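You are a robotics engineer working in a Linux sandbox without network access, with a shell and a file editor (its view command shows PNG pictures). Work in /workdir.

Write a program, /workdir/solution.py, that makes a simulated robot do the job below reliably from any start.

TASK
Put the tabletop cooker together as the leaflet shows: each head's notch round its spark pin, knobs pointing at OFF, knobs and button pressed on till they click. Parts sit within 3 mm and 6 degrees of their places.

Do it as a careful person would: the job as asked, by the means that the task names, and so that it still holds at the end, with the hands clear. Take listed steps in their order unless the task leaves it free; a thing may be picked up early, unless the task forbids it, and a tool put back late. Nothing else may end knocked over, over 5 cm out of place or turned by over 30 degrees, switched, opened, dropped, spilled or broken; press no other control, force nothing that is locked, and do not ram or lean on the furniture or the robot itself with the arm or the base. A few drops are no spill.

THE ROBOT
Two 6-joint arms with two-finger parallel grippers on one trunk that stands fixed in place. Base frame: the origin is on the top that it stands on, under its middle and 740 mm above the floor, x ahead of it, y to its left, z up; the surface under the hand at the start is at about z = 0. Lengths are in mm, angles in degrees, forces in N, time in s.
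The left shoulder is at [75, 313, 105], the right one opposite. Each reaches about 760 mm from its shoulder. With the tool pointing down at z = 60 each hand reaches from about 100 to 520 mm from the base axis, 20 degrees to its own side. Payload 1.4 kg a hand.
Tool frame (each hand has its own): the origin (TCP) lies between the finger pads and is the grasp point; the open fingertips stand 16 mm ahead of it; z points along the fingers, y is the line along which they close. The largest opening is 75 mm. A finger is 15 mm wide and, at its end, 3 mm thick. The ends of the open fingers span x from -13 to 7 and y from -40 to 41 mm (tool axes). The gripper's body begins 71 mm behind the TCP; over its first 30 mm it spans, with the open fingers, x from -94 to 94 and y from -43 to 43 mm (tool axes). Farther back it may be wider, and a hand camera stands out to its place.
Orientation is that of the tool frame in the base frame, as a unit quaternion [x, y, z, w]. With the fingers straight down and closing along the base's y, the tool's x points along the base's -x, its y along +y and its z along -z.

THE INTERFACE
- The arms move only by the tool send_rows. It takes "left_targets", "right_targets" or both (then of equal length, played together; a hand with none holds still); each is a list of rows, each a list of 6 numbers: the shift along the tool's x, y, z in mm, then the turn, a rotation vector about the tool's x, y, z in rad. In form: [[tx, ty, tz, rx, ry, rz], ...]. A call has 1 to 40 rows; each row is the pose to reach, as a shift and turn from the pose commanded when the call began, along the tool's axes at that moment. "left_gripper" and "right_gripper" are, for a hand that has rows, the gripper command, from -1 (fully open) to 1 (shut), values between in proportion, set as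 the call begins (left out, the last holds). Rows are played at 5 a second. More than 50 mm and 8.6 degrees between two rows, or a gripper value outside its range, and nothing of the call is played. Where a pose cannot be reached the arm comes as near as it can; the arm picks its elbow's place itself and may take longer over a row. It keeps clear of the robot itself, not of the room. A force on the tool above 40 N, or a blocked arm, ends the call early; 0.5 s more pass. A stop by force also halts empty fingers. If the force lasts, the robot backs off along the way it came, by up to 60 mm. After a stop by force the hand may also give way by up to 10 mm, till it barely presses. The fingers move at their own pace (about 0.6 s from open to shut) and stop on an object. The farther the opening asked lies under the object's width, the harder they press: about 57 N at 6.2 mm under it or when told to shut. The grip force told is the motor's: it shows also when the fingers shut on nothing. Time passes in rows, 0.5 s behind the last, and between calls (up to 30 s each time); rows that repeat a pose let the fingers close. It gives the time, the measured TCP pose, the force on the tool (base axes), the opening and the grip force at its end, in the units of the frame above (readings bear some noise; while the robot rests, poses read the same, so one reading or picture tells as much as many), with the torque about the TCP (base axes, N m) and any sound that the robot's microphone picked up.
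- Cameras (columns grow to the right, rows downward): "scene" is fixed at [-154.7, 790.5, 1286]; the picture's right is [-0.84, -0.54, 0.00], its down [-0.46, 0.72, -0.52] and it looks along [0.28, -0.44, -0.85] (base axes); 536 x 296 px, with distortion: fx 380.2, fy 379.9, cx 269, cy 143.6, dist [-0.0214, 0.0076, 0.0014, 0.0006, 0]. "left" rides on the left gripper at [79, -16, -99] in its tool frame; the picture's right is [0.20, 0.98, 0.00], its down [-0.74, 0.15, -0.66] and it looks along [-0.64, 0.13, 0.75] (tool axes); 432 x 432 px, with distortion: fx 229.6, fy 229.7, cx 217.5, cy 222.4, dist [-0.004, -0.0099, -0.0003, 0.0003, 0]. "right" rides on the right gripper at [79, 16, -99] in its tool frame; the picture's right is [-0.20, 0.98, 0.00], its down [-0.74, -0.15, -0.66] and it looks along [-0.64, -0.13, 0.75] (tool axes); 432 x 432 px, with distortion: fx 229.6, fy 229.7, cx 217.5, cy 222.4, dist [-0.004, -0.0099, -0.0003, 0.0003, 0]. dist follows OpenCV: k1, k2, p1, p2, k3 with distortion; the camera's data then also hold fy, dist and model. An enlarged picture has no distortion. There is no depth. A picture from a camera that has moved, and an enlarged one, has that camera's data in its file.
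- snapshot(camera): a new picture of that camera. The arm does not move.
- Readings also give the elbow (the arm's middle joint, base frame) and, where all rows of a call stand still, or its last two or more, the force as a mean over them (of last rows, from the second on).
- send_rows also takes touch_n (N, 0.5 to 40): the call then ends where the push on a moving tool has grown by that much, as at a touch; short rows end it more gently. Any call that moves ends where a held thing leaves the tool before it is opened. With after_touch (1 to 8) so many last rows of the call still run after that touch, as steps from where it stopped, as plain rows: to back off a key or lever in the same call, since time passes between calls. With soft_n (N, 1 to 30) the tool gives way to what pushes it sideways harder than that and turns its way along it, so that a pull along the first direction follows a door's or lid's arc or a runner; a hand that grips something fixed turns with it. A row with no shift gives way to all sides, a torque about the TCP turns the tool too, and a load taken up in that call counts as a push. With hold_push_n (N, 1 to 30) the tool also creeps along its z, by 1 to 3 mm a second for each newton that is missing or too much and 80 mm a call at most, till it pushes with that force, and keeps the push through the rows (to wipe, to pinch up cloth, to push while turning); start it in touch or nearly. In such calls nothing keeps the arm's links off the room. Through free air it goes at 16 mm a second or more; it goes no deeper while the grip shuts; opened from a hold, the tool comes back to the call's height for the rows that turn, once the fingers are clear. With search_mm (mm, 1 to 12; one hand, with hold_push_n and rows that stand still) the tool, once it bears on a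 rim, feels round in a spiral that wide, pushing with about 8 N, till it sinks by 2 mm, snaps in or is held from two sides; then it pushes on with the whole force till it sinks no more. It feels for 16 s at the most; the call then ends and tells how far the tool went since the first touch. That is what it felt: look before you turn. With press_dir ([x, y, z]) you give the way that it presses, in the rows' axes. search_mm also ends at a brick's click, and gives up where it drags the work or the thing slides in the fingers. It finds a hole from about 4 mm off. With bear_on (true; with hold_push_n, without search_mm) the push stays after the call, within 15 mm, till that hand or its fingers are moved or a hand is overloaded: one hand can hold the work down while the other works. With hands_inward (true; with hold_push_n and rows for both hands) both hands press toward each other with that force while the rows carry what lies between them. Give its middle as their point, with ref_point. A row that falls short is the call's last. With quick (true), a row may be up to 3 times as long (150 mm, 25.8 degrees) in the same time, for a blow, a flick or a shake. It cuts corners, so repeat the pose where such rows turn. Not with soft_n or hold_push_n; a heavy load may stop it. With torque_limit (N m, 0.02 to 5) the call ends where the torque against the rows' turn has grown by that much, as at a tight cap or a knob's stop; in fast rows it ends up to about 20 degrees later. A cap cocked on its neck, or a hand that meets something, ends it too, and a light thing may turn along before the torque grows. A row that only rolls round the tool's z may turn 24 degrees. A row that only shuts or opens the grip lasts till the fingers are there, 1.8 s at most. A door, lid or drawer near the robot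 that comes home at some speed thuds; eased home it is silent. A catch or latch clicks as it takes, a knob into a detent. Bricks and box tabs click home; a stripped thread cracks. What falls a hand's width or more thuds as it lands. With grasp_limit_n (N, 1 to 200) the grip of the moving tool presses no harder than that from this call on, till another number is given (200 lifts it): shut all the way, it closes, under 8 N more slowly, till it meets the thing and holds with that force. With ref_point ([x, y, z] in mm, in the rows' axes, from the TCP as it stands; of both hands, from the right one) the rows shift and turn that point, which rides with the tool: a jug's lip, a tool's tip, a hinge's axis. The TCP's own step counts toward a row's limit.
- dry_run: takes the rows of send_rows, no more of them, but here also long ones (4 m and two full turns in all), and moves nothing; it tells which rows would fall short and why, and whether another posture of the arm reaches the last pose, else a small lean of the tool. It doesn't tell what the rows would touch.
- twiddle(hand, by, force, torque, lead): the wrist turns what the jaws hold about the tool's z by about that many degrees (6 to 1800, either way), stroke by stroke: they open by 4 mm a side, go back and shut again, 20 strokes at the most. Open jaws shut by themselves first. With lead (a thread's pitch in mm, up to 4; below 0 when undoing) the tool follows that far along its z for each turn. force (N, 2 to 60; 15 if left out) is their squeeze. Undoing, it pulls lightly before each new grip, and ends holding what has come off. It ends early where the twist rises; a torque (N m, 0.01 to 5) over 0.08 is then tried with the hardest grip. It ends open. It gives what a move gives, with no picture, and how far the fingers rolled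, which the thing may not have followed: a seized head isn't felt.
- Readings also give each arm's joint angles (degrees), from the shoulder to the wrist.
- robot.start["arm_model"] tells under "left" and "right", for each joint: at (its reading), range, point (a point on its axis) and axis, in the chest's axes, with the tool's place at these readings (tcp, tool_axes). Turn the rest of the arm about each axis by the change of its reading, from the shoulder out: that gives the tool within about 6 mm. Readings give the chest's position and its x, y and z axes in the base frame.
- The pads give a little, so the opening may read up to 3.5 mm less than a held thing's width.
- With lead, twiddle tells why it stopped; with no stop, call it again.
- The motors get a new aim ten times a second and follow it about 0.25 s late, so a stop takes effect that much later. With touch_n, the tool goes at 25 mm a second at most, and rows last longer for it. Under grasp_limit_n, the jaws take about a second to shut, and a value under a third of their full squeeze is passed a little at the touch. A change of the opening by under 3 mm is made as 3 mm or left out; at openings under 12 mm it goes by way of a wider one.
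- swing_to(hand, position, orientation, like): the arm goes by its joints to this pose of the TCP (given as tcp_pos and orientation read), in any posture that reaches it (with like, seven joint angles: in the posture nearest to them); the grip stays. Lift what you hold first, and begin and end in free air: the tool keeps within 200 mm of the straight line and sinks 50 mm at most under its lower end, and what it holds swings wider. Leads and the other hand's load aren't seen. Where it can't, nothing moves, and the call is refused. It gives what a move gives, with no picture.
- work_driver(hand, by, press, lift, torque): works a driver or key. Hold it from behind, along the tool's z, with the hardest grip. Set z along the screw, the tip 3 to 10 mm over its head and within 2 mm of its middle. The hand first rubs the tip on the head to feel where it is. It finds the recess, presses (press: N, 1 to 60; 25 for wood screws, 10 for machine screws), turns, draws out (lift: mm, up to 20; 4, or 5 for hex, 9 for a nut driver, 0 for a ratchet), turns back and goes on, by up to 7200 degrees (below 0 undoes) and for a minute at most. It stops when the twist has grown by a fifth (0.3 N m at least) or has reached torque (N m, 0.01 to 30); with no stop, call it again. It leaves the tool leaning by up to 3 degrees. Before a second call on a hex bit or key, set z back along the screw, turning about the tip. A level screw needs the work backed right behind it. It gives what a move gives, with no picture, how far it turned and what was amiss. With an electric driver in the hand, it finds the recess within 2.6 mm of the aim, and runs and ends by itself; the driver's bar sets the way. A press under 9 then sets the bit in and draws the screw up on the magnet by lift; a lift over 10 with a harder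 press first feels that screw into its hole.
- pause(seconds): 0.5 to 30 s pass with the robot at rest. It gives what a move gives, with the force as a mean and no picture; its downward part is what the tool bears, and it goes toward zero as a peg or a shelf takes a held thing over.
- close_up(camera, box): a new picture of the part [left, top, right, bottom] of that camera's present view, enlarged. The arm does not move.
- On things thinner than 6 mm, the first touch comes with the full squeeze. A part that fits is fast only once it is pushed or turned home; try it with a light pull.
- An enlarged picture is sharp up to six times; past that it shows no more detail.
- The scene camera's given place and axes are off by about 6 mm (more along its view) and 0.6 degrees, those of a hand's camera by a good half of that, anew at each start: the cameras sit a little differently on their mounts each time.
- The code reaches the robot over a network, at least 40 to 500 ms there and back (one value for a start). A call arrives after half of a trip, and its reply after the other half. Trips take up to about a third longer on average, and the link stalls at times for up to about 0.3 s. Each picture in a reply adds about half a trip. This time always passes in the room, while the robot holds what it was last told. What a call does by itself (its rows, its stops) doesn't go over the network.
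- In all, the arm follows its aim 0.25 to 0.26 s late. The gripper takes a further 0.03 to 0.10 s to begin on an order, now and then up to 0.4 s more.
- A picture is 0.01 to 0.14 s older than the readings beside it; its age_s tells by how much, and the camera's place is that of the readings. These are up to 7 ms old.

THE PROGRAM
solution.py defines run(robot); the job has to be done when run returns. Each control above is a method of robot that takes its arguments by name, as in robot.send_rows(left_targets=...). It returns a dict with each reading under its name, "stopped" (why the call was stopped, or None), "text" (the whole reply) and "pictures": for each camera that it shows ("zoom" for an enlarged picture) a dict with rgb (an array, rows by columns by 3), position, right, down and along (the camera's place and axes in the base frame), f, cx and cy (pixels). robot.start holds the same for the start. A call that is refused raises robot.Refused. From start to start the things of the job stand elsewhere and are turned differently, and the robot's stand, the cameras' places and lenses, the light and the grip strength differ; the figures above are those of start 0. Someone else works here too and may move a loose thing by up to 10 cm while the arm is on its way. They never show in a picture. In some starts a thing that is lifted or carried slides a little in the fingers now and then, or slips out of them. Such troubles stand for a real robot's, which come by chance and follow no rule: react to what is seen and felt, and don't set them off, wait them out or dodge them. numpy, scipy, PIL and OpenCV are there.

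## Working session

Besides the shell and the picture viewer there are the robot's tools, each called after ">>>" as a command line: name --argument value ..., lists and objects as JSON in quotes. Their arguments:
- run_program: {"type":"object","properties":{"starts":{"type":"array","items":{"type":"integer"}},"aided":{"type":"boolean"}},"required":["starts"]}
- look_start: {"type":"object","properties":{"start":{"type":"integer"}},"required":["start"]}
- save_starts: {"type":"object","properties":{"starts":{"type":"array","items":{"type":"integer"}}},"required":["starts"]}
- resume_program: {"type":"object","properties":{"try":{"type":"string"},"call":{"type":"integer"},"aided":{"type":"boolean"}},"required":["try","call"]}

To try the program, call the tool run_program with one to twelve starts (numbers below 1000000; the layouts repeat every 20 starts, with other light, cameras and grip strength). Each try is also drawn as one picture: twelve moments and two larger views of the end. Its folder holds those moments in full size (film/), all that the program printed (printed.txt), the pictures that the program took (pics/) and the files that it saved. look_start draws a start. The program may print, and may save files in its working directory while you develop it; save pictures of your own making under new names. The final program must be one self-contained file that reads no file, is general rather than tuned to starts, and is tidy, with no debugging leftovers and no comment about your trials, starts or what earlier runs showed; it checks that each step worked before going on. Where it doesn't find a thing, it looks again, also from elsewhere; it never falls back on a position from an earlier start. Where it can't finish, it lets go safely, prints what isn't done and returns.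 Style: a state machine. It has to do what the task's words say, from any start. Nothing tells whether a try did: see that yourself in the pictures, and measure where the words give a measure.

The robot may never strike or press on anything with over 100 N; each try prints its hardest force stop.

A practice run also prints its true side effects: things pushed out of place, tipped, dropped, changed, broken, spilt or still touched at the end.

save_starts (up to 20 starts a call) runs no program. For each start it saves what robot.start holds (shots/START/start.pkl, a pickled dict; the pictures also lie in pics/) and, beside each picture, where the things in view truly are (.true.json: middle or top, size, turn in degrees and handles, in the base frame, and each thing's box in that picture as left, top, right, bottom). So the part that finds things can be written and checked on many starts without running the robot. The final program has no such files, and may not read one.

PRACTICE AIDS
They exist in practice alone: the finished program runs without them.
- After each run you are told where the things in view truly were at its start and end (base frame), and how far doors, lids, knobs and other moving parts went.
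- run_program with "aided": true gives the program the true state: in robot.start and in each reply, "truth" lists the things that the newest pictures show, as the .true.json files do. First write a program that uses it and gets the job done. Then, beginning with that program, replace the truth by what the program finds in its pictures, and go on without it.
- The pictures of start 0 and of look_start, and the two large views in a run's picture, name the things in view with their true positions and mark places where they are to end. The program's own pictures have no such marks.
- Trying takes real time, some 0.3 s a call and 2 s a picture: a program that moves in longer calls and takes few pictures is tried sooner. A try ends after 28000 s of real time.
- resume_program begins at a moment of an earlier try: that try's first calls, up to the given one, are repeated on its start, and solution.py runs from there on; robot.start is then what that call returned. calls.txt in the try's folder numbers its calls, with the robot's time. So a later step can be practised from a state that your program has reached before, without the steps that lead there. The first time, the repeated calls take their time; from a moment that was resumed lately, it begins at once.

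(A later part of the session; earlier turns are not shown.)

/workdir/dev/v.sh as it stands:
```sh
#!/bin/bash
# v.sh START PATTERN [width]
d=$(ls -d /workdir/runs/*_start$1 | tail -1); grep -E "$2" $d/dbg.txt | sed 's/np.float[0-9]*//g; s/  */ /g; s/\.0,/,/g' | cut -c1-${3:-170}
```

>>> run_program --starts '[55,52,53,40,41,42,43,44,45,48,49,50]'

```text
start 55: the program ran to its end; ended at 914 s after 715 calls; force stops 0; side effects: none; picture: runs/019_start55/film.png
truly, at the start (base frame, mm): tabletop cooker middle [337.0, 191.0, 41.0], turned -90.0 degrees; drip ring middle [240.0, 565.0, 16.0], turned 104.0 degrees; burner head middle [413.0, 412.0, 20.0], turned -115.0 degrees; flame ring middle [333.0, 412.0, 17.0], turned -90.0 degrees; burner lid middle [206.0, 424.0, 13.0], turned -50.0 degrees; pan support middle [454.0, 625.0, 28.0], turned -103.0 degrees; drip ring middle [270.0, -262.0, 15.0], turned -16.0 degrees; burner head middle [413.0, -52.0, 20.0], turned -65.0 degrees; flame ring middle [297.0, -37.0, 17.0], turned -16.0 degrees; burner lid middle [205.0, -32.0, 13.0], turned 94.0 degrees; pan support middle [523.0, -190.0, 28.0], turned -84.0 degrees; cooker knob middle [547.0, 430.0, 19.0], turned 81.0 degrees; cooker knob middle [504.0, -74.0, 24.0], turned 104.0 degrees; spark button middle [307.0, 466.0, 19.0], turned 25.0 degrees; drying board middle [373.0, -135.0, 5.0], turned -90.0 degrees; drying board middle [373.0, 495.0, 5.0], turned -90.0 degrees
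truly, at the end (base frame, mm): tabletop cooker middle [337.0, 191.0, 41.0], turned -90.0 degrees; drip ring middle [365.0, 269.0, 62.0], turned 43.0 degrees; burner head middle [365.0, 269.0, 70.0], turned -90.0 degrees; flame ring middle [365.0, 269.0, 81.0], turned -104.0 degrees; burner lid middle [366.0, 269.0, 88.0], turned 164.0 degrees; pan support middle [366.0, 269.0, 79.0], turned -180.0 degrees; drip ring middle [366.0, 113.0, 62.0], turned 55.0 degrees; burner head middle [366.0, 113.0, 70.0], turned -89.0 degrees; flame ring middle [366.0, 112.0, 81.0], turned -1.0 degrees; burner lid middle [366.0, 112.0, 88.0], turned -145.0 degrees; pan support middle [366.0, 113.0, 79.0], turned 0.0 degrees; cooker knob middle [247.0, 269.0, 72.0], turned -90.0 degrees; cooker knob middle [248.0, 113.0, 72.0], turned -90.0 degrees; spark button middle [247.0, 191.0, 67.0], turned -59.0 degrees; drying board middle [373.0, 495.0, 5.0], turned -90.0 degrees; drying board middle [373.0, -135.0, 5.0], turned -90.0 degrees
CARRY: the left arm stopped: stopped in row 14 (left hand): the arm was blocked; the commanded pose is now the measured one
GRASP: the fingers missed the spark button
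The cooker is put together.

start 52: the program ran to its end; ended at 1104 s after 804 calls; force stops 0; side effects: none; picture: runs/019_start52/film.png
truly, at the start (base frame, mm): tabletop cooker middle [379.0, 225.0, 41.0], turned -91.0 degrees; drip ring middle [267.0, 576.0, 16.0], turned -64.0 degrees; burner head middle [413.0, 462.0, 20.0], turned -115.0 degrees; flame ring middle [324.0, 458.0, 17.0], turned 175.0 degrees; burner lid middle [253.0, 462.0, 16.0], turned -90.0 degrees; pan support middle [479.0, 615.0, 28.0], turned 56.0 degrees; drip ring middle [265.0, -173.0, 16.0], turned 43.0 degrees; burner head middle [413.0, -2.0, 20.0], turned -65.0 degrees; flame ring middle [301.0, -40.0, 17.0], turned -44.0 degrees; burner lid middle [228.0, -11.0, 16.0], turned -7.0 degrees; pan support middle [449.0, -214.0, 28.0], turned 65.0 degrees; cooker knob middle [578.0, 492.0, 14.0], turned 23.0 degrees; cooker knob middle [526.0, -38.0, 24.0], turned 47.0 degrees; spark button middle [361.0, 525.0, 19.0], turned -90.0 degrees; drying board middle [373.0, 545.0, 5.0], turned -90.0 degrees; drying board middle [373.0, -85.0, 5.0], turned -90.0 degrees
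truly, at the end (base frame, mm): tabletop cooker middle [379.0, 225.0, 41.0], turned -91.0 degrees; drip ring middle [408.0, 303.0, 62.0], turned -106.0 degrees; burner head middle [408.0, 303.0, 70.0], turned -90.0 degrees; flame ring middle [408.0, 303.0, 81.0], turned 146.0 degrees; burner lid middle [407.0, 303.0, 88.0], turned -135.0 degrees; pan support middle [408.0, 302.0, 79.0], turned -1.0 degrees; drip ring middle [407.0, 146.0, 62.0], turned 122.0 degrees; burner head middle [406.0, 147.0, 70.0], turned -90.0 degrees; flame ring middle [406.0, 147.0, 81.0], turned -14.0 degrees; burner lid middle [406.0, 146.0, 88.0], turned 22.0 degrees; pan support middle [407.0, 147.0, 79.0], turned 180.0 degrees; cooker knob middle [290.0, 304.0, 72.0], turned -91.0 degrees; cooker knob middle [288.0, 148.0, 72.0], turned -91.0 degrees; spark button middle [289.0, 226.0, 67.0], turned -149.0 degrees; drying board middle [373.0, 545.0, 5.0], turned -90.0 degrees; drying board middle [373.0, -85.0, 5.0], turned -90.0 degrees
CARRY: the left arm stopped: stopped in row 1 (left hand): the held thing left the tool; the commanded pose is now the measured one
CARRY: the left arm stopped: stopped in row 8 (left hand): the held thing left the tool; the commanded pose is now the measured one
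CARRY: the left arm stopped: stopped in row 5 (left hand): the held thing left the tool; the commanded pose is now the measured one
CARRY: the left hand is held up on its way
CARRY: the left hand is held up on its way
CARRY: the left hand is held up on its way
CARRY: the left hand is held up on its way
CARRY: the left hand is held up on its way
CARRY: the left hand is held up on its way
The cooker is put together.

start 53: the program ran to its end; ended at 957 s after 626 calls; force stops 0; side effects: none; picture: runs/019_start53/film.png
truly, at the start (base frame, mm): tabletop cooker middle [313.0, 128.0, 41.0], turned -92.0 degrees; drip ring middle [180.0, 502.0, 16.0], turned -78.0 degrees; burner head middle [385.0, 350.0, 20.0], turned 26.0 degrees; flame ring middle [283.0, 362.0, 17.0], turned -90.0 degrees; burner lid middle [172.0, 348.0, 16.0], turned -66.0 degrees; pan support middle [381.0, 589.0, 28.0], turned 82.0 degrees; drip ring middle [260.0, -236.0, 16.0], turned -24.0 degrees; burner head middle [355.0, -98.0, 20.0], turned -66.0 degrees; flame ring middle [275.0, -97.0, 17.0], turned -91.0 degrees; burner lid middle [195.0, -95.0, 16.0], turned -91.0 degrees; pan support middle [466.0, -259.0, 28.0], turned -71.0 degrees; cooker knob middle [492.0, 395.0, 20.0], turned -52.0 degrees; cooker knob middle [453.0, -119.0, 24.0], turned 3.0 degrees; spark button middle [311.0, 425.0, 19.0], turned -90.0 degrees; drying board middle [323.0, 445.0, 5.0], turned -90.0 degrees; drying board middle [313.0, -180.0, 5.0], turned -91.0 degrees
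truly, at the end (base frame, mm): tabletop cooker middle [313.0, 128.0, 41.0], turned -92.0 degrees; drip ring middle [344.0, 205.0, 62.0], turned -157.0 degrees; burner head middle [344.0, 205.0, 70.0], turned -92.0 degrees; flame ring middle [344.0, 205.0, 81.0], turned -122.0 degrees; burner lid middle [343.0, 205.0, 88.0], turned 158.0 degrees; pan support middle [344.0, 206.0, 79.0], turned -2.0 degrees; drip ring middle [339.0, 49.0, 62.0], turned -1.0 degrees; burner head middle [339.0, 49.0, 70.0], turned -91.0 degrees; flame ring middle [339.0, 49.0, 81.0], turned -78.0 degrees; burner lid middle [339.0, 48.0, 88.0], turned -63.0 degrees; pan support middle [339.0, 49.0, 79.0], turned -1.0 degrees; cooker knob middle [225.0, 208.0, 72.0], turned -92.0 degrees; cooker knob middle [221.0, 53.0, 72.0], turned -91.0 degrees; spark button middle [223.0, 131.0, 67.0], turned -167.0 degrees; drying board middle [323.0, 445.0, 5.0], turned -90.0 degrees; drying board middle [313.0, -180.0, 5.0], turned -91.0 degrees
PLAN: a pan support is not in view
The cooker is put together.

start 40: the program ran to its end; ended at 733 s after 617 calls; force stops 0; side effects: none; picture: runs/019_start40/film.png
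truly, at the start (base frame, mm): tabletop cooker middle [358.0, 130.0, 41.0], turned -90.0 degrees; drip ring middle [220.0, 548.0, 14.0], turned -171.0 degrees; burner head middle [413.0, 362.0, 20.0], turned -115.0 degrees; flame ring middle [373.0, 558.0, 17.0], turned 47.0 degrees; burner lid middle [204.0, 338.0, 12.0], turned -6.0 degrees; pan support middle [522.0, 516.0, 28.0], turned -85.0 degrees; drip ring middle [244.0, -268.0, 16.0], turned -27.0 degrees; burner head middle [398.0, -110.0, 20.0], turned -68.0 degrees; flame ring middle [454.0, -198.0, 17.0], turned 33.0 degrees; burner lid middle [253.0, -80.0, 16.0], turned -80.0 degrees; pan support middle [452.0, -316.0, 28.0], turned -104.0 degrees; cooker knob middle [585.0, 376.0, 14.0], turned 85.0 degrees; cooker knob middle [529.0, -140.0, 19.0], turned -98.0 degrees; spark button middle [365.0, 488.0, 19.0], turned 72.0 degrees; drying board middle [353.0, -191.0, 5.0], turned -93.0 degrees; drying board middle [373.0, 445.0, 5.0], turned -90.0 degrees
truly, at the end (base frame, mm): tabletop cooker middle [358.0, 130.0, 41.0], turned -90.0 degrees; drip ring middle [386.0, 208.0, 62.0], turned 99.0 degrees; burner head middle [386.0, 208.0, 70.0], turned -90.0 degrees; flame ring middle [386.0, 209.0, 81.0], turned 2.0 degrees; burner lid middle [386.0, 208.0, 88.0], turned 125.0 degrees; pan support middle [387.0, 208.0, 79.0], turned -90.0 degrees; drip ring middle [386.0, 51.0, 62.0], turned 0.0 degrees; burner head middle [386.0, 52.0, 70.0], turned -90.0 degrees; flame ring middle [386.0, 52.0, 81.0], turned 63.0 degrees; burner lid middle [386.0, 51.0, 88.0], turned -66.0 degrees; pan support middle [386.0, 52.0, 79.0], turned 0.0 degrees; cooker knob middle [268.0, 208.0, 72.0], turned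 -90.0 degrees; drying board middle [373.0, 445.0, 5.0], turned -90.0 degrees; drying board middle [353.0, -191.0, 5.0], turned -93.0 degrees
The cooker is put together.

start 41: the program ran to its end; ended at 855 s after 645 calls; force stops 0; side effects: none; picture: runs/019_start41/film.png
truly, at the start (base frame, mm): tabletop cooker middle [344.0, 76.0, 41.0], turned -92.0 degrees; drip ring middle [311.0, 485.0, 16.0], turned 101.0 degrees; burner head middle [413.0, 312.0, 20.0], turned -115.0 degrees; flame ring middle [313.0, 329.0, 17.0], turned 77.0 degrees; burner lid middle [208.0, 295.0, 14.0], turned 27.0 degrees; pan support middle [483.0, 528.0, 28.0], turned 93.0 degrees; drip ring middle [283.0, -338.0, 16.0], turned -27.0 degrees; burner head middle [413.0, -152.0, 20.0], turned -65.0 degrees; flame ring middle [324.0, -153.0, 17.0], turned 57.0 degrees; burner lid middle [216.0, -163.0, 16.0], turned 124.0 degrees; pan support middle [466.0, -363.0, 28.0], turned 159.0 degrees; cooker knob middle [484.0, 332.0, 24.0], turned -100.0 degrees; cooker knob middle [493.0, -152.0, 24.0], turned -90.0 degrees; spark button middle [304.0, 387.0, 19.0], turned 24.0 degrees; drying board middle [373.0, -235.0, 5.0], turned -90.0 degrees; drying board middle [373.0, 395.0, 5.0], turned -90.0 degrees
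truly, at the end (base frame, mm): tabletop cooker middle [344.0, 76.0, 41.0], turned -92.0 degrees; drip ring middle [376.0, 153.0, 62.0], turned 36.0 degrees; burner head middle [375.0, 152.0, 70.0], turned -92.0 degrees; flame ring middle [375.0, 153.0, 81.0], turned 60.0 degrees; burner lid middle [375.0, 152.0, 88.0], turned -36.0 degrees; pan support middle [376.0, 153.0, 79.0], turned 88.0 degrees; drip ring middle [369.0, -3.0, 62.0], turned 12.0 degrees; burner head middle [369.0, -4.0, 70.0], turned -92.0 degrees; flame ring middle [369.0, -4.0, 81.0], turned 83.0 degrees; burner lid middle [369.0, -4.0, 88.0], turned 139.0 degrees; pan support middle [369.0, -4.0, 79.0], turned 178.0 degrees; cooker knob middle [257.0, 157.0, 72.0], turned -92.0 degrees; cooker knob middle [251.0, 1.0, 72.0], turned -92.0 degrees; spark button middle [254.0, 79.0, 67.0], turned -39.0 degrees; drying board middle [373.0, 395.0, 5.0], turned -90.0 degrees; drying board middle [373.0, -235.0, 5.0], turned -90.0 degrees
CARRY: the right arm stopped: stopped in row 6 (right hand): the held thing left the tool; the commanded pose is now the measured one
The cooker is put together.

start 42: the program ran to its end; ended at 878 s after 580 calls; force stops 0; side effects: none; picture: runs/019_start42/film.png
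truly, at the start (base frame, mm): tabletop cooker middle [381.0, 87.0, 41.0], turned -88.0 degrees; drip ring middle [234.0, 459.0, 16.0], turned -90.0 degrees; burner head middle [413.0, 312.0, 20.0], turned -115.0 degrees; flame ring middle [333.0, 312.0, 17.0], turned -90.0 degrees; burner lid middle [253.0, 312.0, 16.0], turned -90.0 degrees; pan support middle [438.0, 442.0, 33.0], turned -173.0 degrees; drip ring middle [204.0, -339.0, 16.0], turned 53.0 degrees; burner head middle [380.0, -163.0, 20.0], turned -69.0 degrees; flame ring middle [358.0, -279.0, 17.0], turned -4.0 degrees; burner lid middle [220.0, -152.0, 16.0], turned -94.0 degrees; pan support middle [457.0, -323.0, 28.0], turned -92.0 degrees; cooker knob middle [557.0, 393.0, 14.0], turned -86.0 degrees; cooker knob middle [459.0, -169.0, 24.0], turned -94.0 degrees; spark button middle [325.0, 471.0, 19.0], turned -38.0 degrees; drying board middle [334.0, -243.0, 5.0], turned -94.0 degrees; drying board middle [373.0, 395.0, 5.0], turned -90.0 degrees
truly, at the end (base frame, mm): tabletop cooker middle [381.0, 87.0, 41.0], turned -88.0 degrees; drip ring middle [406.0, 166.0, 62.0], turned -147.0 degrees; burner head middle [406.0, 166.0, 70.0], turned -87.0 degrees; flame ring middle [406.0, 167.0, 81.0], turned -118.0 degrees; burner lid middle [406.0, 167.0, 88.0], turned -117.0 degrees; pan support middle [406.0, 166.0, 79.0], turned -177.0 degrees; drip ring middle [413.0, 10.0, 62.0], turned 144.0 degrees; burner head middle [413.0, 10.0, 70.0], turned -87.0 degrees; flame ring middle [413.0, 10.0, 81.0], turned 28.0 degrees; burner lid middle [413.0, 9.0, 88.0], turned -62.0 degrees; pan support middle [413.0, 10.0, 79.0], turned -87.0 degrees; cooker knob middle [294.0, 6.0,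 72.0], turned -87.0 degrees; drying board middle [373.0, 395.0, 5.0], turned -90.0 degrees; drying board middle [334.0, -243.0, 5.0], turned -94.0 degrees
The cooker is put together.

start 43: the program ran to its end; ended at 754 s after 651 calls; force stops 0; side effects: none; picture: runs/019_start43/film.png
truly, at the start (base frame, mm): tabletop cooker middle [370.0, 75.0, 41.0], turned -93.0 degrees; drip ring middle [254.0, 482.0, 16.0], turned -72.0 degrees; burner head middle [400.0, 358.0, 20.0], turned 91.0 degrees; flame ring middle [331.0, 327.0, 17.0], turned -90.0 degrees; burner lid middle [206.0, 311.0, 14.0], turned -129.0 degrees; pan support middle [423.0, 481.0, 33.0], turned 162.0 degrees; drip ring middle [280.0, -329.0, 16.0], turned -139.0 degrees; burner head middle [413.0, -152.0, 20.0], turned -65.0 degrees; flame ring middle [333.0, -152.0, 17.0], turned -90.0 degrees; pan support middle [462.0, -367.0, 28.0], turned -85.0 degrees; cooker knob middle [491.0, 355.0, 24.0], turned 170.0 degrees; cooker knob middle [496.0, -187.0, 24.0], turned -90.0 degrees; spark button middle [267.0, 383.0, 19.0], turned -116.0 degrees; drying board middle [373.0, -235.0, 5.0], turned -90.0 degrees; drying board middle [371.0, 410.0, 5.0], turned -90.0 degrees; cooker leaflet middle [643.0, 80.0, 133.0], turned -90.0 degrees
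truly, at the end (base frame, mm): tabletop cooker middle [370.0, 75.0, 41.0], turned -93.0 degrees; drip ring middle [403.0, 151.0, 62.0], turned -141.0 degrees; burner head middle [403.0, 151.0, 70.0], turned -93.0 degrees; flame ring middle [403.0, 151.0, 81.0], turned -109.0 degrees; burner lid middle [403.0, 150.0, 88.0], turned 46.0 degrees; pan support middle [403.0, 151.0, 79.0], turned 177.0 degrees; drip ring middle [394.0, -5.0, 62.0], turned -86.0 degrees; burner head middle [393.0, -5.0, 70.0], turned -93.0 degrees; flame ring middle [394.0, -5.0, 81.0], turned -79.0 degrees; burner lid middle [394.0, -5.0, 88.0], turned 58.0 degrees; pan support middle [394.0, -5.0, 79.0], turned -93.0 degrees; cooker knob middle [285.0, 158.0, 72.0], turned -93.0 degrees; drying board middle [373.0, 409.0, 5.0], turned -89.0 degrees; drying board middle [373.0, -235.0, 5.0], turned -90.0 degrees
CARRY: the left arm stopped: stopped in row 5 (left hand): the held thing left the tool; the commanded pose is now the measured one
The cooker is put together.

start 44: the program ran to its end; ended at 810 s after 597 calls; force stops 0; side effects: none; picture: runs/019_start44/film.png
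truly, at the start (base frame, mm): tabletop cooker middle [358.0, 130.0, 41.0], turned -90.0 degrees; drip ring middle [231.0, 573.0, 13.0], turned 107.0 degrees; burner head middle [413.0, 362.0, 20.0], turned -115.0 degrees; flame ring middle [324.0, 353.0, 17.0], turned -68.0 degrees; burner lid middle [209.0, 346.0, 14.0], turned -32.0 degrees; pan support middle [526.0, 529.0, 28.0], turned 144.0 degrees; drip ring middle [334.0, -226.0, 16.0], turned -124.0 degrees; burner head middle [413.0, -102.0, 20.0], turned -65.0 degrees; burner lid middle [205.0, -100.0, 13.0], turned -128.0 degrees; pan support middle [497.0, -247.0, 28.0], turned 169.0 degrees; cooker knob middle [566.0, 401.0, 14.0], turned 64.0 degrees; cooker knob middle [493.0, -102.0, 24.0], turned -90.0 degrees; spark button middle [361.0, 425.0, 19.0], turned -90.0 degrees; drying board middle [373.0, -185.0, 5.0], turned -90.0 degrees; drying board middle [373.0, 445.0, 5.0], turned -90.0 degrees; cooker leaflet middle [643.0, 130.0, 133.0], turned -90.0 degrees
truly, at the end (base frame, mm): tabletop cooker middle [358.0, 130.0, 41.0], turned -90.0 degrees; drip ring middle [386.0, 208.0, 62.0], turned 36.0 degrees; burner head middle [386.0, 208.0, 70.0], turned -90.0 degrees; flame ring middle [386.0, 208.0, 81.0], turned -97.0 degrees; burner lid middle [386.0, 207.0, 88.0], turned -83.0 degrees; pan support middle [386.0, 208.0, 79.0], turned 90.0 degrees; drip ring middle [387.0, 52.0, 62.0], turned -96.0 degrees; burner head middle [386.0, 52.0, 70.0], turned -90.0 degrees; flame ring middle [387.0, 51.0, 81.0], turned 128.0 degrees; burner lid middle [387.0, 51.0, 88.0], turned -15.0 degrees; pan support middle [387.0, 52.0, 79.0], turned -90.0 degrees; cooker knob middle [268.0, 208.0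, 72.0], turned -90.0 degrees; drying board middle [373.0, 445.0, 5.0], turned -90.0 degrees; drying board middle [373.0, -185.0, 5.0], turned -90.0 degrees; cooker leaflet middle [643.0, 130.0, 133.0], turned -90.0 degrees
The cooker is put together.

start 45: the program ran to its end; ended at 768 s after 666 calls; force stops 0; side effects: none; picture: runs/019_start45/film.png
truly, at the start (base frame, mm): tabletop cooker middle [391.0, 75.0, 41.0], turned -90.0 degrees; drip ring middle [261.0, 494.0, 16.0], turned -120.0 degrees; burner head middle [408.0, 330.0, 20.0], turned 159.0 degrees; flame ring middle [232.0, 302.0, 17.0], turned 160.0 degrees; burner lid middle [300.0, 380.0, 16.0], turned 179.0 degrees; pan support middle [468.0, 537.0, 28.0], turned -108.0 degrees; drip ring middle [311.0, -365.0, 16.0], turned -177.0 degrees; burner head middle [397.0, -192.0, 20.0], turned -111.0 degrees; flame ring middle [249.0, -206.0, 17.0], turned -18.0 degrees; burner lid middle [527.0, -254.0, 12.0], turned -19.0 degrees; pan support middle [482.0, -365.0, 28.0], turned -92.0 degrees; cooker knob middle [485.0, 314.0, 24.0], turned -91.0 degrees; cooker knob middle [479.0, -173.0, 24.0], turned -91.0 degrees; spark button middle [248.0, 372.0, 19.0], turned 158.0 degrees; drying board middle [357.0, -254.0, 5.0], turned -91.0 degrees; drying board middle [366.0, 398.0, 5.0], turned -91.0 degrees
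truly, at the end (base frame, mm): tabletop cooker middle [391.0, 75.0, 41.0], turned -90.0 degrees; drip ring middle [418.0, 152.0, 62.0], turned 166.0 degrees; burner head middle [419.0, 153.0, 70.0], turned -89.0 degrees; flame ring middle [418.0, 153.0, 81.0], turned 160.0 degrees; burner lid middle [418.0, 152.0, 88.0], turned 135.0 degrees; pan support middle [418.0, 153.0, 79.0], turned -179.0 degrees; drip ring middle [419.0, -4.0, 62.0], turned -119.0 degrees; burner head middle [420.0, -3.0, 70.0], turned -89.0 degrees; flame ring middle [420.0, -3.0, 81.0], turned -17.0 degrees; burner lid middle [421.0, -4.0, 88.0], turned 14.0 degrees; pan support middle [420.0, -3.0, 79.0], turned -89.0 degrees; cooker knob middle [300.0, 152.0, 72.0], turned -90.0 degrees; cooker knob middle [302.0, -4.0, 72.0], turned -89.0 degrees; spark button middle [301.0, 74.0, 67.0], turned 101.0 degrees; drying board middle [366.0, 398.0, 5.0], turned -91.0 degrees; drying board middle [357.0, -254.0, 5.0], turned -91.0 degrees
GRASP: the knob is no longer where it was
The cooker is put together.

start 48: the program ran to its end; ended at 778 s after 608 calls; force stops 0; side effects: none; picture: runs/019_start48/film.png
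truly, at the start (base frame, mm): tabletop cooker middle [358.0, 80.0, 41.0], turned -90.0 degrees; drip ring middle [205.0, 480.0, 14.0], turned -145.0 degrees; burner head middle [409.0, 316.0, 20.0], turned -116.0 degrees; flame ring middle [310.0, 315.0, 17.0], turned 118.0 degrees; burner lid middle [228.0, 291.0, 16.0], turned -101.0 degrees; pan support middle [549.0, 430.0, 28.0], turned -126.0 degrees; drip ring middle [267.0, -337.0, 16.0], turned -97.0 degrees; burner head middle [413.0, -152.0, 20.0], turned -65.0 degrees; flame ring middle [333.0, -152.0, 17.0], turned -90.0 degrees; pan support middle [462.0, -298.0, 33.0], turned -9.0 degrees; cooker knob middle [489.0, 315.0, 24.0], turned -91.0 degrees; spark button middle [379.0, 451.0, 19.0], turned 50.0 degrees; drying board middle [373.0, -235.0, 5.0], turned -90.0 degrees; drying board middle [370.0, 400.0, 5.0], turned -91.0 degrees; cooker leaflet middle [643.0, 80.0, 133.0], turned -90.0 degrees
truly, at the end (base frame, mm): tabletop cooker middle [358.0, 80.0, 41.0], turned -90.0 degrees; drip ring middle [386.0, 158.0, 62.0], turned 137.0 degrees; burner head middle [386.0, 158.0, 70.0], turned -90.0 degrees; flame ring middle [386.0, 158.0, 81.0], turned 104.0 degrees; burner lid middle [386.0, 158.0, 88.0], turned -160.0 degrees; pan support middle [386.0, 158.0, 79.0], turned 180.0 degrees; drip ring middle [386.0, 1.0, 62.0], turned -53.0 degrees; burner head middle [386.0, 1.0, 70.0], turned -90.0 degrees; flame ring middle [387.0, 1.0, 81.0], turned -75.0 degrees; burner lid middle [387.0, 1.0, 88.0], turned 163.0 degrees; pan support middle [386.0, 2.0, 79.0], turned 0.0 degrees; cooker knob middle [268.0, 158.0, 72.0], turned -90.0 degrees; spark button middle [268.0, 80.0, 67.0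], turned -24.0 degrees; drying board middle [370.0, 400.0, 5.0], turned -91.0 degrees; drying board middle [373.0, -235.0, 5.0], turned -90.0 degrees
The cooker is put together.

start 49: the program ran to its end; ended at 727 s after 528 calls; force stops 0; side effects: none; picture: runs/019_start49/film.png
truly, at the start (base frame, mm): tabletop cooker middle [358.0, 130.0, 41.0], turned -90.0 degrees; drip ring middle [225.0, 554.0, 14.0], turned 35.0 degrees; burner head middle [413.0, 362.0, 20.0], turned -115.0 degrees; flame ring middle [278.0, 330.0, 17.0], turned -83.0 degrees; burner lid middle [253.0, 417.0, 16.0], turned -172.0 degrees; pan support middle [508.0, 532.0, 28.0], turned 19.0 degrees; drip ring middle [237.0, -263.0, 16.0], turned -50.0 degrees; burner head middle [365.0, -116.0, 20.0], turned 109.0 degrees; flame ring middle [354.0, -269.0, 17.0], turned -64.0 degrees; burner lid middle [269.0, -122.0, 16.0], turned -104.0 degrees; pan support middle [489.0, -223.0, 28.0], turned -94.0 degrees; cooker knob middle [524.0, 402.0, 24.0], turned -89.0 degrees; cooker knob middle [444.0, -93.0, 24.0], turned -88.0 degrees; spark button middle [360.0, 452.0, 19.0], turned -12.0 degrees; drying board middle [373.0, 445.0, 5.0], turned -90.0 degrees; drying board middle [327.0, -181.0, 5.0], turned -88.0 degrees
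truly, at the end (base frame, mm): tabletop cooker middle [358.0, 130.0, 41.0], turned -90.0 degrees; drip ring middle [386.0, 208.0, 62.0], turned -53.0 degrees; burner head middle [386.0, 208.0, 70.0], turned -90.0 degrees; flame ring middle [386.0, 208.0, 81.0], turned -157.0 degrees; burner lid middle [385.0, 209.0, 88.0], turned 143.0 degrees; pan support middle [387.0, 208.0, 79.0], turned 0.0 degrees; drip ring middle [387.0, 52.0, 62.0], turned 14.0 degrees; burner head middle [386.0, 52.0, 70.0], turned -90.0 degrees; flame ring middle [386.0, 52.0, 81.0], turned -34.0 degrees; burner lid middle [386.0, 52.0, 88.0], turned -104.0 degrees; pan support middle [386.0, 52.0, 79.0], turned 0.0 degrees; cooker knob middle [268.0, 208.0, 72.0], turned -90.0 degrees; drying board middle [373.0, 445.0, 5.0], turned -90.0 degrees; drying board middle [327.0, -181.0, 5.0], turned -88.0 degrees
The cooker is put together.

start 50: the program ran to its end; ended at 896 s after 672 calls; force stops 0; side effects: none; picture: runs/019_start50/film.png
truly, at the start (base frame, mm): tabletop cooker middle [358.0, 80.0, 41.0], turned -90.0 degrees; drip ring middle [234.0, 517.0, 15.0], turned -129.0 degrees; burner head middle [443.0, 323.0, 20.0], turned 118.0 degrees; flame ring middle [330.0, 312.0, 17.0], turned -86.0 degrees; burner lid middle [229.0, 291.0, 16.0], turned 56.0 degrees; pan support middle [417.0, 530.0, 28.0], turned 65.0 degrees; drip ring middle [266.0, -363.0, 15.0], turned -21.0 degrees; burner head middle [409.0, -166.0, 20.0], turned -70.0 degrees; flame ring middle [329.0, -159.0, 17.0], turned -95.0 degrees; pan support middle [434.0, -326.0, 33.0], turned 7.0 degrees; cooker knob middle [537.0, 370.0, 20.0], turned 104.0 degrees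; cooker knob middle [518.0, -200.0, 24.0], turned -36.0 degrees; spark button middle [329.0, 370.0, 19.0], turned 176.0 degrees; drying board middle [362.0, -245.0, 5.0], turned -95.0 degrees; drying board middle [364.0, 398.0, 5.0], turned -86.0 degrees; cooker leaflet middle [643.0, 80.0, 133.0], turned -90.0 degrees
truly, at the end (base frame, mm): tabletop cooker middle [358.0, 80.0, 41.0], turned -90.0 degrees; drip ring middle [386.0, 158.0, 62.0], turned 143.0 degrees; burner head middle [386.0, 158.0, 70.0], turned -90.0 degrees; flame ring middle [386.0, 157.0, 81.0], turned -101.0 degrees; burner lid middle [386.0, 157.0, 88.0], turned -4.0 degrees; pan support middle [386.0, 158.0, 79.0], turned 0.0 degrees; drip ring middle [385.0, 2.0, 62.0], turned 70.0 degrees; burner head middle [386.0, 2.0, 70.0], turned -90.0 degrees; flame ring middle [386.0, 2.0, 81.0], turned -80.0 degrees; burner lid middle [387.0, 2.0, 88.0], turned -150.0 degrees; pan support middle [386.0, 1.0, 79.0], turned 0.0 degrees; cooker knob middle [268.0, 158.0, 72.0], turned -90.0 degrees; cooker knob middle [268.0, 2.0, 72.0], turned -89.0 degrees; drying board middle [364.0, 398.0, 5.0], turned -86.0 degrees; drying board middle [362.0, -245.0, 5.0], turned -95.0 degrees
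GRASP: the knob is no longer where it was
The cooker is put together.
```

```bash
cd /workdir; grep -v "ok 1[3-6] .*\[\]" /tmp/m2 | sed 's/np.float64//'; wc -l /tmp/m2; dev/v.sh 52 'plan |SETBACK' 230; cat dev/tr.py dev/st.py
```

```text
62 /tmp/m2
[98 158s] plan drip ring 0 (265.0 -174.2 8.1 y-0.1 t0.8) left cost 1.16 1.16 hold (0, -53, 9) lean 10 cant 0 goal (407.1 147.3 55.1 y74.7 t0.0) [[-74, 53, 34, 81, 4, 32], [-33, 22, 74, 71, -2, -2]]
[130 204s] plan drip ring 1 (267.8 577.1 11.4 y-0.1 t1.4) left cost 0.35 0.35 hold (0, 53, 9) lean 0 cant 0 goal (407.9 303.3 55.1 y-45.3 t0.0) [[62, 26, 80, 71, -2, 3], [10, 22, 74, 80, -1, -4]]
[161 240s] plan burner head 0 (412.5 -1.8 8.0 y25.7 t0.3) left cost 4.21 4.21 hold (0, 0, 9) lean 5 cant 0 goal (407.1 147.3 59.6 y-0.3 t0.0) [[-40, 51, 40, 83, -4, -25], [-26, 27, 67, 79, 0, 15]]
[172 255s] SETBACK the left arm stopped: stopped in row 1 (left hand): the held thing left the tool; the commanded pose is now the measured one
[225 339s] plan burner head 0 (414.4 -2.4 13.9 y24.1 t0.7) left cost 4.19 4.19 hold (0, 0, 9) lean 5 cant 0 goal (407.1 147.3 59.6 y-0.3 t0.0) [[-40, 51, 38, 83, -3, -23], [-26, 27, 67, 79, 0, 15]]
[255 371s] plan burner head 1 (413.6 462.8 10.1 y-24.9 t0.9) left cost 4.17 4.17 hold (0, 0, 9) lean 0 cant 0 goal (407.9 303.3 59.6 y-0.3 t0.0) [[22, 34, 68, 75, -2, 27], [2, 24, 72, 82, -1, -17]]
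[264 386s] SETBACK the left arm stopped: stopped in row 8 (left hand): the held thing left the tool; the commanded pose is now the measured one
[316 457s] plan burner head 1 (414.5 462.5 10.6 y-26.8 t0.6) left cost 4.18 4.18 hold (0, 0, 9) lean 0 cant 0 goal (407.9 303.3 59.6 y-0.3 t0.0) [[22, 34, 68, 75, -2, 29], [2, 24, 72, 82, -1, -17]]
[327 472s] SETBACK the left arm stopped: stopped in row 5 (left hand): the held thing left the tool; the commanded pose is now the measured one
[380 549s] plan burner head 1 (415.7 463.2 10.4 y-28.4 t1.0) left cost 4.2 4.2 hold (0, 0, 9) lean 0 cant 0 goal (407.9 303.3 59.6 y-0.3 t0.0) [[21, 34, 68, 75, -2, 31], [2, 24, 72, 82, -1, -17]]
[407 580s] plan flame ring 0 (301.2 -40.7 9.0 y0.0 t0.1) left cost 3.23 3.23 hold (0, 0, 9) lean 5 cant 0 goal (407.1 147.3 73.0 y29.7 t0.0) [[-57, 39, 59, 74, -1, 4], [-25, 27, 63, 82, -1, 6]]
[435 613s] plan flame ring 1 (324.6 458.7 10.1 y-0.0 t0.8) left cost 3.17 3.17 hold (0, 0, 9) lean 0 cant 0 goal (407.9 303.3 73.0 y-30.3 t0.0) [[31, 18, 91, 68, -2, 2], [0, 24, 68, 85, -1, 1]]
[463 645s] plan lid 0 (228.5 -11.7 10.5 y-0.0 t0.9) left cost 3.7 3.7 hold (0, 0, 9.5) lean 5 cant 0 goal (407.1 147.3 80.9 y29.7 t0.0) [[-63, 24, 82, 65, -2, -2], [-25, 27, 62, 84, -1, 6]]
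[491 678s] plan lid 1 (253.2 463.1 9.7 y-0.0 t1.6) left cost 3.65 3.65 hold (0, 0, 9.5) lean 0 cant 0 goal (407.9 303.3 80.9 y-45.3 t0.0) [[41, 8, 104, 66, -3, -3], [0, 24, 66, 87, -1, 1]]
[515 706s] plan pan support 0 (450.2 -214.3 0.4 y65.9 t4.1) right cost 15.64 9.29 hold (42, 0, 41) lean 0 cant 0 goal (336.0 -86.0 10.0 y120.0 t0.0) [[5, 43, 48, 85, -3, 30], [37, 36, 58, 84, 1, 9]]
[538 738s] plan pan support 0 (334.2 -87.6 7.6 y120.1 t0.5) left cost 2.52 2.52 hold (42, 0, 41) lean 20 cant 0 goal (407.1 147.3 55.2 y179.7 t0.0) [[-56, 48, 37, 71, 0, 4], [-24, 22, 69, 68, -9, -21]]
[571 783s] plan pan support 1 (480.2 614.6 5.7 y55.7 t4.3) left cost 6.98 6.98 hold (42, 0, 41) lean 35 cant 0 goal (407.9 303.3 55.2 y-0.3 t0.0) [[37, 50, 39, 59, -11, -15], [0, 1, 99, 43, -1, 1]]
[603 822s] plan knob 0 (526.2 -37.5 5.0 y138.0 t1.8) right cost inf 12.68 hold (0, 0, 9) lean 20 cant 0 goal (136.0 96.0 0.0 y-150.0 t0.0) [[30, 56, 29, 74, 5, 13], [80, 22, 87, 48, -3, -8]]
[625 868s] plan knob 0 (134.8 93.6 2.4 y-150.3 t0.9) left cost 2.21 2.21 hold (0, 0, 22) lean 0 cant 0 goal (289.1 147.9 57.5 y-0.3 t0.0) [[-83, -5, 116, 66, -1, 68], [-31, 8, 90, 79, -1, -30]]
[660 911s] plan knob 1 (579.4 490.7 2.0 y111.5 t1.7) left cost inf 19.36 hold (0, 0, 9) lean 20 cant 5 goal (286.0 488.0 10.0 y120.0 t0.0) [[23, 59, 26, 73, 10, 16], [43, -2, 114, 47, 8, 27]]
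[673 942s] SETBACK the left hand is held up on its way
[675 947s] SETBACK the left hand is held up on its way
[677 953s] SETBACK the left hand is held up on its way
[679 958s] SETBACK the left hand is held up on its way
[681 963s] SETBACK the left hand is held up on its way
[683 968s] SETBACK the left hand is held up on its way
[695 986s] plan knob 1 (405.3 473.2 10.1 y90.4 t0.7) left cost 1.89 1.89 hold (0, 0, 22) lean -5 cant 0 goal (289.9 303.9 57.5 y-0.3 t0.0) [[34, 32, 69, 79, 2, -55], [0, 3, 96, 83, -1, 1]]
[746 1042s] plan spark button 0 (360.8 526.1 10.0 y-0.0 t1.0) left cost 1.52 1.52 hold (0, 0, 12) lean 0 cant 0 goal (289.5 225.9 56.8 y-60.3 t0.0) [[38, 33, 70, 75, -2, -6], [-19, 2, 99, 76, -1, -3]]
# tr.py RUN from to : list moves
from rl import *
R=Run(sys.argv[1])
for n in range(int(sys.argv[2]),int(sys.argv[3])+1):
    nm,k,r=R.C[n]
    if nm!='send_rows': continue
    s='left' if 'left_targets' in k else 'right'; h=R.H[s]; h.read(r)
    print(n,s,len(k[s+'_targets']),'t%.0f'%r['time_s'],h.tool[:3,3].round(),h.joints.round(),np.round(k[s+'_targets'][-1][:3]),'F',h.force.round(),'w',h.width,[l[:230] for l in r['text'].split('\n') if not l.startswith(('left_','right_','time','chest','left joints','right joints'))])
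import sys,glob,re,collections,numpy as np
np.set_printoptions(precision=2,suppress=True,linewidth=200)
num=lambda s:[float(x) for x in re.findall(r'-?\d+\.?\d*',s)]
C=collections.defaultdict(list); L=collections.defaultdict(list); P=collections.defaultdict(list); A=collections.defaultdict(list); S=collections.defaultdict(list); D=collections.defaultdict(list)
for d in sorted(sum([glob.glob(f'/workdir/runs/{a}_start*') for a in sys.argv[1:]],[])):
    kind=None; low=False; n=0; tag=d.split('/')[-1].replace('_start','/')
    for l in open(d+'/dbg.txt'):
        t,l=l.strip().split('] ',1) if l[0]=='[' else ('',l)
        if l.startswith('plan'): kind=re.match(r'plan (\D+) ',l)[1]; n=0; low=False
        elif l.startswith('pre '): P[kind].append(num(l)[-2])
        elif l.startswith('sight'): S[kind].append([num(l.split('|')[0])[-2],num(l)[-2]])
        elif l.startswith('CHECK'): C[kind].append(num(l)[1:])
        elif l.startswith('lowered'):
            if not low: A[kind].append(n); D[kind].append(num(l)[2])
            else: print(tag,t,kind,'rubbed',D[kind][-1],num(l)[2])
            low=True
        elif l.strip().startswith('held'):
            v=num(l); n+=1
            if low: L[kind].append(v[6:12]); low=False
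            elif np.linalg.norm(v[:3])>(4 if n==1 else 2) or np.linalg.norm(v[3:6])>(4 if n==1 else 3): print(tag,t,kind,'slide',n,v[:6])
for k in C:
    c=np.array(C[k]); print(f'{k:12s}',len(c),'check',c.mean(0)[:3],'max',abs(c).max(0)[:6],'sup',c[:,6].min(),'| low way',np.median(L[k],0)[:3],'| depth',min(D[k]),max(D[k]),'| pre',min(P[k]),'sight',np.min(S[k],0),'aims %.1f %d'%(np.mean(A[k]),max(A[k])))
```

```bash
cd /workdir/dev; python3 tr.py 52 660 694; python3 tr.py 52 255 265;  python3 tr.py 52 167 172; cd ..; dev/v.sh 55 'plan (knob|spark)|SETBACK' 230
```

```text
661 left 1 t919 [308. 143. 166.] [-34.  13.  66.  98.  -1.   1.] [0. 0. 0.] F [0. 0. 0.] w 48.7 []
662 left 22 t924 [560. 493.  58.] [24. 56. 24. 79. 10. 17.] [  7. 437. 115.] F [10.  4.  2.] w 48.7 []
663 left 1 t925 [562. 493.  56.] [23. 56. 24. 78. 10. 17.] [-0. -0.  8.] F [2. 1. 2.] w 48.7 []
664 left 1 t926 [563. 493.  53.] [23. 56. 24. 78. 10. 17.] [ 1. -0.  3.] F [8. 4. 2.] w 48.7 []
666 left 1 t928 [572. 495.  48.] [23. 61. 17. 80. 10. 17.] [-2. -1. 11.] F [-1. -0. -0.] w 48.7 []
667 left 3 t929 [572. 489.  21.] [23. 65. 14. 82.  9. 16.] [ 7. -2. 28.] F [-8. -3.  1.] w 48.7 []
668 left 1 t930 [573. 490.  19.] [23. 66. 13. 82. 10. 15.] [-4.  1.  1.] F [9. 3. 4.] w 48.7 []
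669 left 1 t931 [578. 492.  20.] [23. 66. 13. 81.  9. 16.] [-3.  1. -0.] F [9. 4. 3.] w 48.7 []
670 left 1 t932 [580. 492.  21.] [22. 65. 15. 79. 10. 16.] [ 0.  0. -0.] F [9. 3. 6.] w 37.8 []
671 left 7 t934 [579. 491.  19.] [22. 67. 12. 82. 10. 16.] [ 55. -11.  23.] F [1. 2. 8.] w 37.8 []
672 left 26 t940 [253. 460.  31.] [ 43.  -0. 112.  60.   8.  27.] [278.   9. -97.] F [ 1.  1. 11.] w 37.5 []
673 left 2 t942 [251. 459.  31.] [ 43.   1. 110.  62.   8.  27.] [ 37. -19.  -2.] F [0. 1. 9.] w 37.5 []
674 left 14 t946 [256. 460.  31.] [ 40.  -2. 113.  57.  -8. -18.] [-39.  17.  -7.] F [-0.  1. 11.] w 37.2 []
675 left 2 t947 [254. 459.  30.] [ 40.  -2. 113.  58.  -8. -18.] [38. 12. -1.] F [-1.  1. 11.] w 37.2 []
676 left 13 t952 [368. 454.  29.] [27. 16. 94. 57.  1.  8.] [ -92. -113.   -8.] F [ 3.  1. 10.] w 37.2 []
677 left 2 t953 [366. 452.  28.] [27. 16. 94. 57.  1.  8.] [37. -6.  1.] F [-0.  1. 10.] w 37.2 []
678 left 12 t957 [422. 552.  29.] [36. 36. 64. 65. -2. -3.] [-116.   86.    3.] F [4. 2. 8.] w 37.2 []
679 left 2 t958 [421. 550.  28.] [36. 36. 64. 66. -2. -3.] [33. -3.  2.] F [-2. -0.  6.] w 37.2 []
680 left 10 t962 [371. 575.  29.] [43. 31. 72. 64.  6. 23.] [ -8.  53. -11.] F [3. 3. 8.] w 37.2 []
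681 left 2 t963 [370. 574.  28.] [43. 31. 73. 64.  6. 23.] [ 29. -14.   4.] F [3. 4. 8.] w 37.2 []
682 left 12 t967 [370. 569.  30.] [ 41.  32.  70.  69. -12. -35.] [-31.  12.  -9.] F [0. 2. 9.] w 37.2 []
683 left 2 t968 [368. 567.  30.] [ 41.  32.  70.  69. -12. -35.] [33. 18.  1.] F [2. 1. 9.] w 37.2 []
684 left 21 t974 [378. 462.  29.] [29. 20. 88. 63. 14. 48.] [ 78. -48. -31.] F [2. 2. 8.] w 37.2 []
685 left 2 t975 [387. 467.  29.] [29. 18. 90. 59. 14. 48.] [-13.  13.  -3.] F [-4. -1.  5.] w 37.2 []
686 left 1 t976 [397. 471.  29.] [29. 19. 89. 57. 14. 49.] [-8.  7. -4.] F [-5. -3. -1.] w 37.2 []
687 left 1 t976 [399. 473.  32.] [29. 19. 89. 56. 14. 49.] [-3.  2. -5.] F [-4. -2. -2.] w 37.2 []
688 left 4 t978 [402. 474.  29.] [29. 18. 90. 55. 14. 48.] [ 5. -1. 13.] F [3. 3. 6.] w 37.2 []
689 left 1 t979 [403. 474.  30.] [29. 18. 90. 55. 14. 49.] [-4.  3. -4.] F [-0. -0.  1.] w 37.2 []
690 left 1 t980 [403. 474.  28.] [29. 18. 90. 54. 14. 49.] [0. 0. 0.] F [-1. -1.  0.] w 49.0 []
691 left 3 t981 [393. 478.  53.] [30. 16. 88. 60. 14. 50.] [ -0.   2. -32.] F [ 3.  1. -2.] w 49.0 []
692 left 1 t982 [393. 478.  57.] [30. 15. 88. 60. 14. 50.] [-1.  0. -4.] F [ 4.  1. -1.] w 49.0 []
693 left 8 t984 [415. 487. 120.] [28. 38. 40. 98. -1.  2.] [-37.  19. -44.] F [-10.  -5.  -4.] w 49.0 []
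694 left 1 t986 [417. 487. 120.] [28. 39. 39. 99. -1.  2.] [0. 0. 0.] F [2. 1. 1.] w 75.0 []
256 left 1 t373 [412. 152. 166.] [-24.  25.  49.  93.  -2.   1.] [ 0. -0. -0.] F [-3.  1. -2.] w 69.8 []
257 left 12 t376 [413. 461.  75.] [22. 32. 61. 84. -2. 27.] [152. 288.  73.] F [3. 1. 2.] w 69.8 []
258 left 2 t378 [414. 462.  63.] [22. 32. 63. 81. -2. 27.] [ 1. -0. 13.] F [3. 1. 3.] w 69.8 []
260 left 1 t379 [414. 462.  53.] [22. 33. 64. 80. -1. 28.] [ 1. -0. 10.] F [3. 0. 2.] w 69.8 []
261 left 3 t380 [413. 462.  29.] [22. 34. 69. 74. -1. 28.] [ 1. -1. 24.] F [2. 0. 1.] w 69.8 []
262 left 1 t382 [413. 462.  29.] [22. 34. 69. 74. -2. 28.] [0. 0. 0.] F [2. 2. 2.] w 56.7 []
263 left 3 t383 [412. 462.  42.] [22. 33. 66. 78. -2. 28.] [ -0.   1. -20.] F [-1. -1. -2.] w 56.7 []
264 left 11 t386 [415. 396. 124.] [14. 30. 53. 95. -1. 10.] [ -16. -158.  -80.] F [-1.  0. -0.] w 0.0 ['stopped in row 8 (left hand): the held thing left the tool; the commanded pose is now the measured one']
265 left 1 t387 [415. 396. 125.] [14. 30. 53. 95. -1. 10.] [ 0. -0.  0.] F [-2. -1. -0.] w 13.9 []
167 left 3 t249 [413.  -3.  38.] [-40.  50.  39.  83.  -4. -25.] [ 2. -0. 25.] F [ 8. -6.  1.] w 69.4 []
168 left 1 t250 [412.  -1.  32.] [-40.  50.  40.  82.  -4. -25.] [1. 0. 3.] F [ 6. -5.  0.] w 69.4 []
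169 left 1 t251 [413.  -1.  35.] [-40.  50.  39.  83.  -3. -24.] [-1. -0. -1.] F [-7.  6. -2.] w 69.4 []
170 left 1 t253 [413.  -2.  35.] [-40.  50.  39.  83.  -3. -24.] [-0. -0.  0.] F [ 2. -2.  1.] w 56.7 []
171 left 3 t254 [414.  -1.  54.] [-40.  50.  34.  88.  -3. -24.] [ -4.   0. -20.] F [-4.  3. -2.] w 48.0 []
172 left 11 t255 [414.  -1.  54.] [-40.  50.  34.  88.  -3. -25.] [ 35. 144. -70.] F [ 2. -1.  1.] w 0.0 ['stopped in row 1 (left hand): the held thing left the tool; the commanded pose is now the measured one']
[424 544s] plan knob 0 (504.6 -73.5 4.4 y-165.7 t1.2) right cost inf 9.32 hold (0, 0, 22) lean 15 cant 0 goal (148.0 88.0 0.0 y-90.0 t0.0) [[28, 47, 41, 73, 4, 12], [80, 24, 81, 56, -2, -12]]
[445 586s] plan knob 0 (150.0 88.1 1.4 y-90.6 t0.7) left cost 1.54 1.54 hold (0, 0, 22) lean 0 cant 0 goal (249.8 113.9 57.6 y0.6 t0.0) [[-66, 5, 107, 73, 0, 26], [-36, 11, 88, 88, 0, -35]]
[474 620s] plan knob 1 (545.3 431.8 8.5 y171.9 t22.5) left cost inf 27.32 hold (0, 0, 22) lean 45 cant 0 goal (372.0 534.0 13.0 y150.0 t10.0) [[16, 56, 29, 81, 11, 22], [43, 25, 81, 69, 33, 71]]
[486 645s] SETBACK the left arm stopped: stopped in row 14 (left hand): the arm was blocked; the commanded pose is now the measured one
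[498 660s] plan knob 1 (378.3 539.2 11.0 y-139.5 t0.3) left cost inf 10.59 hold (0, 0, 22) lean 5 cant 0 goal (154.0 142.0 0.0 y-150.0 t0.0) [[35, 40, 55, 86, -1, -4], [-45, -12, 123, 74, -5, -74]]
[520 697s] plan knob 1 (157.4 141.7 -0.0 y-150.3 t0.1) left cost 2.45 2.45 hold (0, 0, 22) lean 0 cant 0 goal (248.2 269.9 57.6 y0.6 t0.0) [[-65, -12, 124, 74, 0, 87], [-7, -2, 102, 87, 0, -6]]
[578 758s] plan spark button 0 (307.7 467.5 9.7 y0.0 t0.5) left cost 1.47 1.47 hold (0, 0, 12) lean 0 cant 0 goal (249.0 191.9 56.9 y-59.4 t0.0) [[31, 23, 85, 78, -1, 2], [-27, 4, 98, 84, 0, 3]]
[586 770s] SETBACK the fingers missed the spark button
[649 844s] plan spark button 0 (366.0 528.9 9.8 y0.5 t0.7) left cost 1.6 1.6 hold (0, 0, 12) lean 0 cant 0 goal (249.0 191.9 56.9 y-89.4 t0.0) [[37, 41, 57, 88, -1, -22], [-27, 4, 98, 84, 0, 3]]
```

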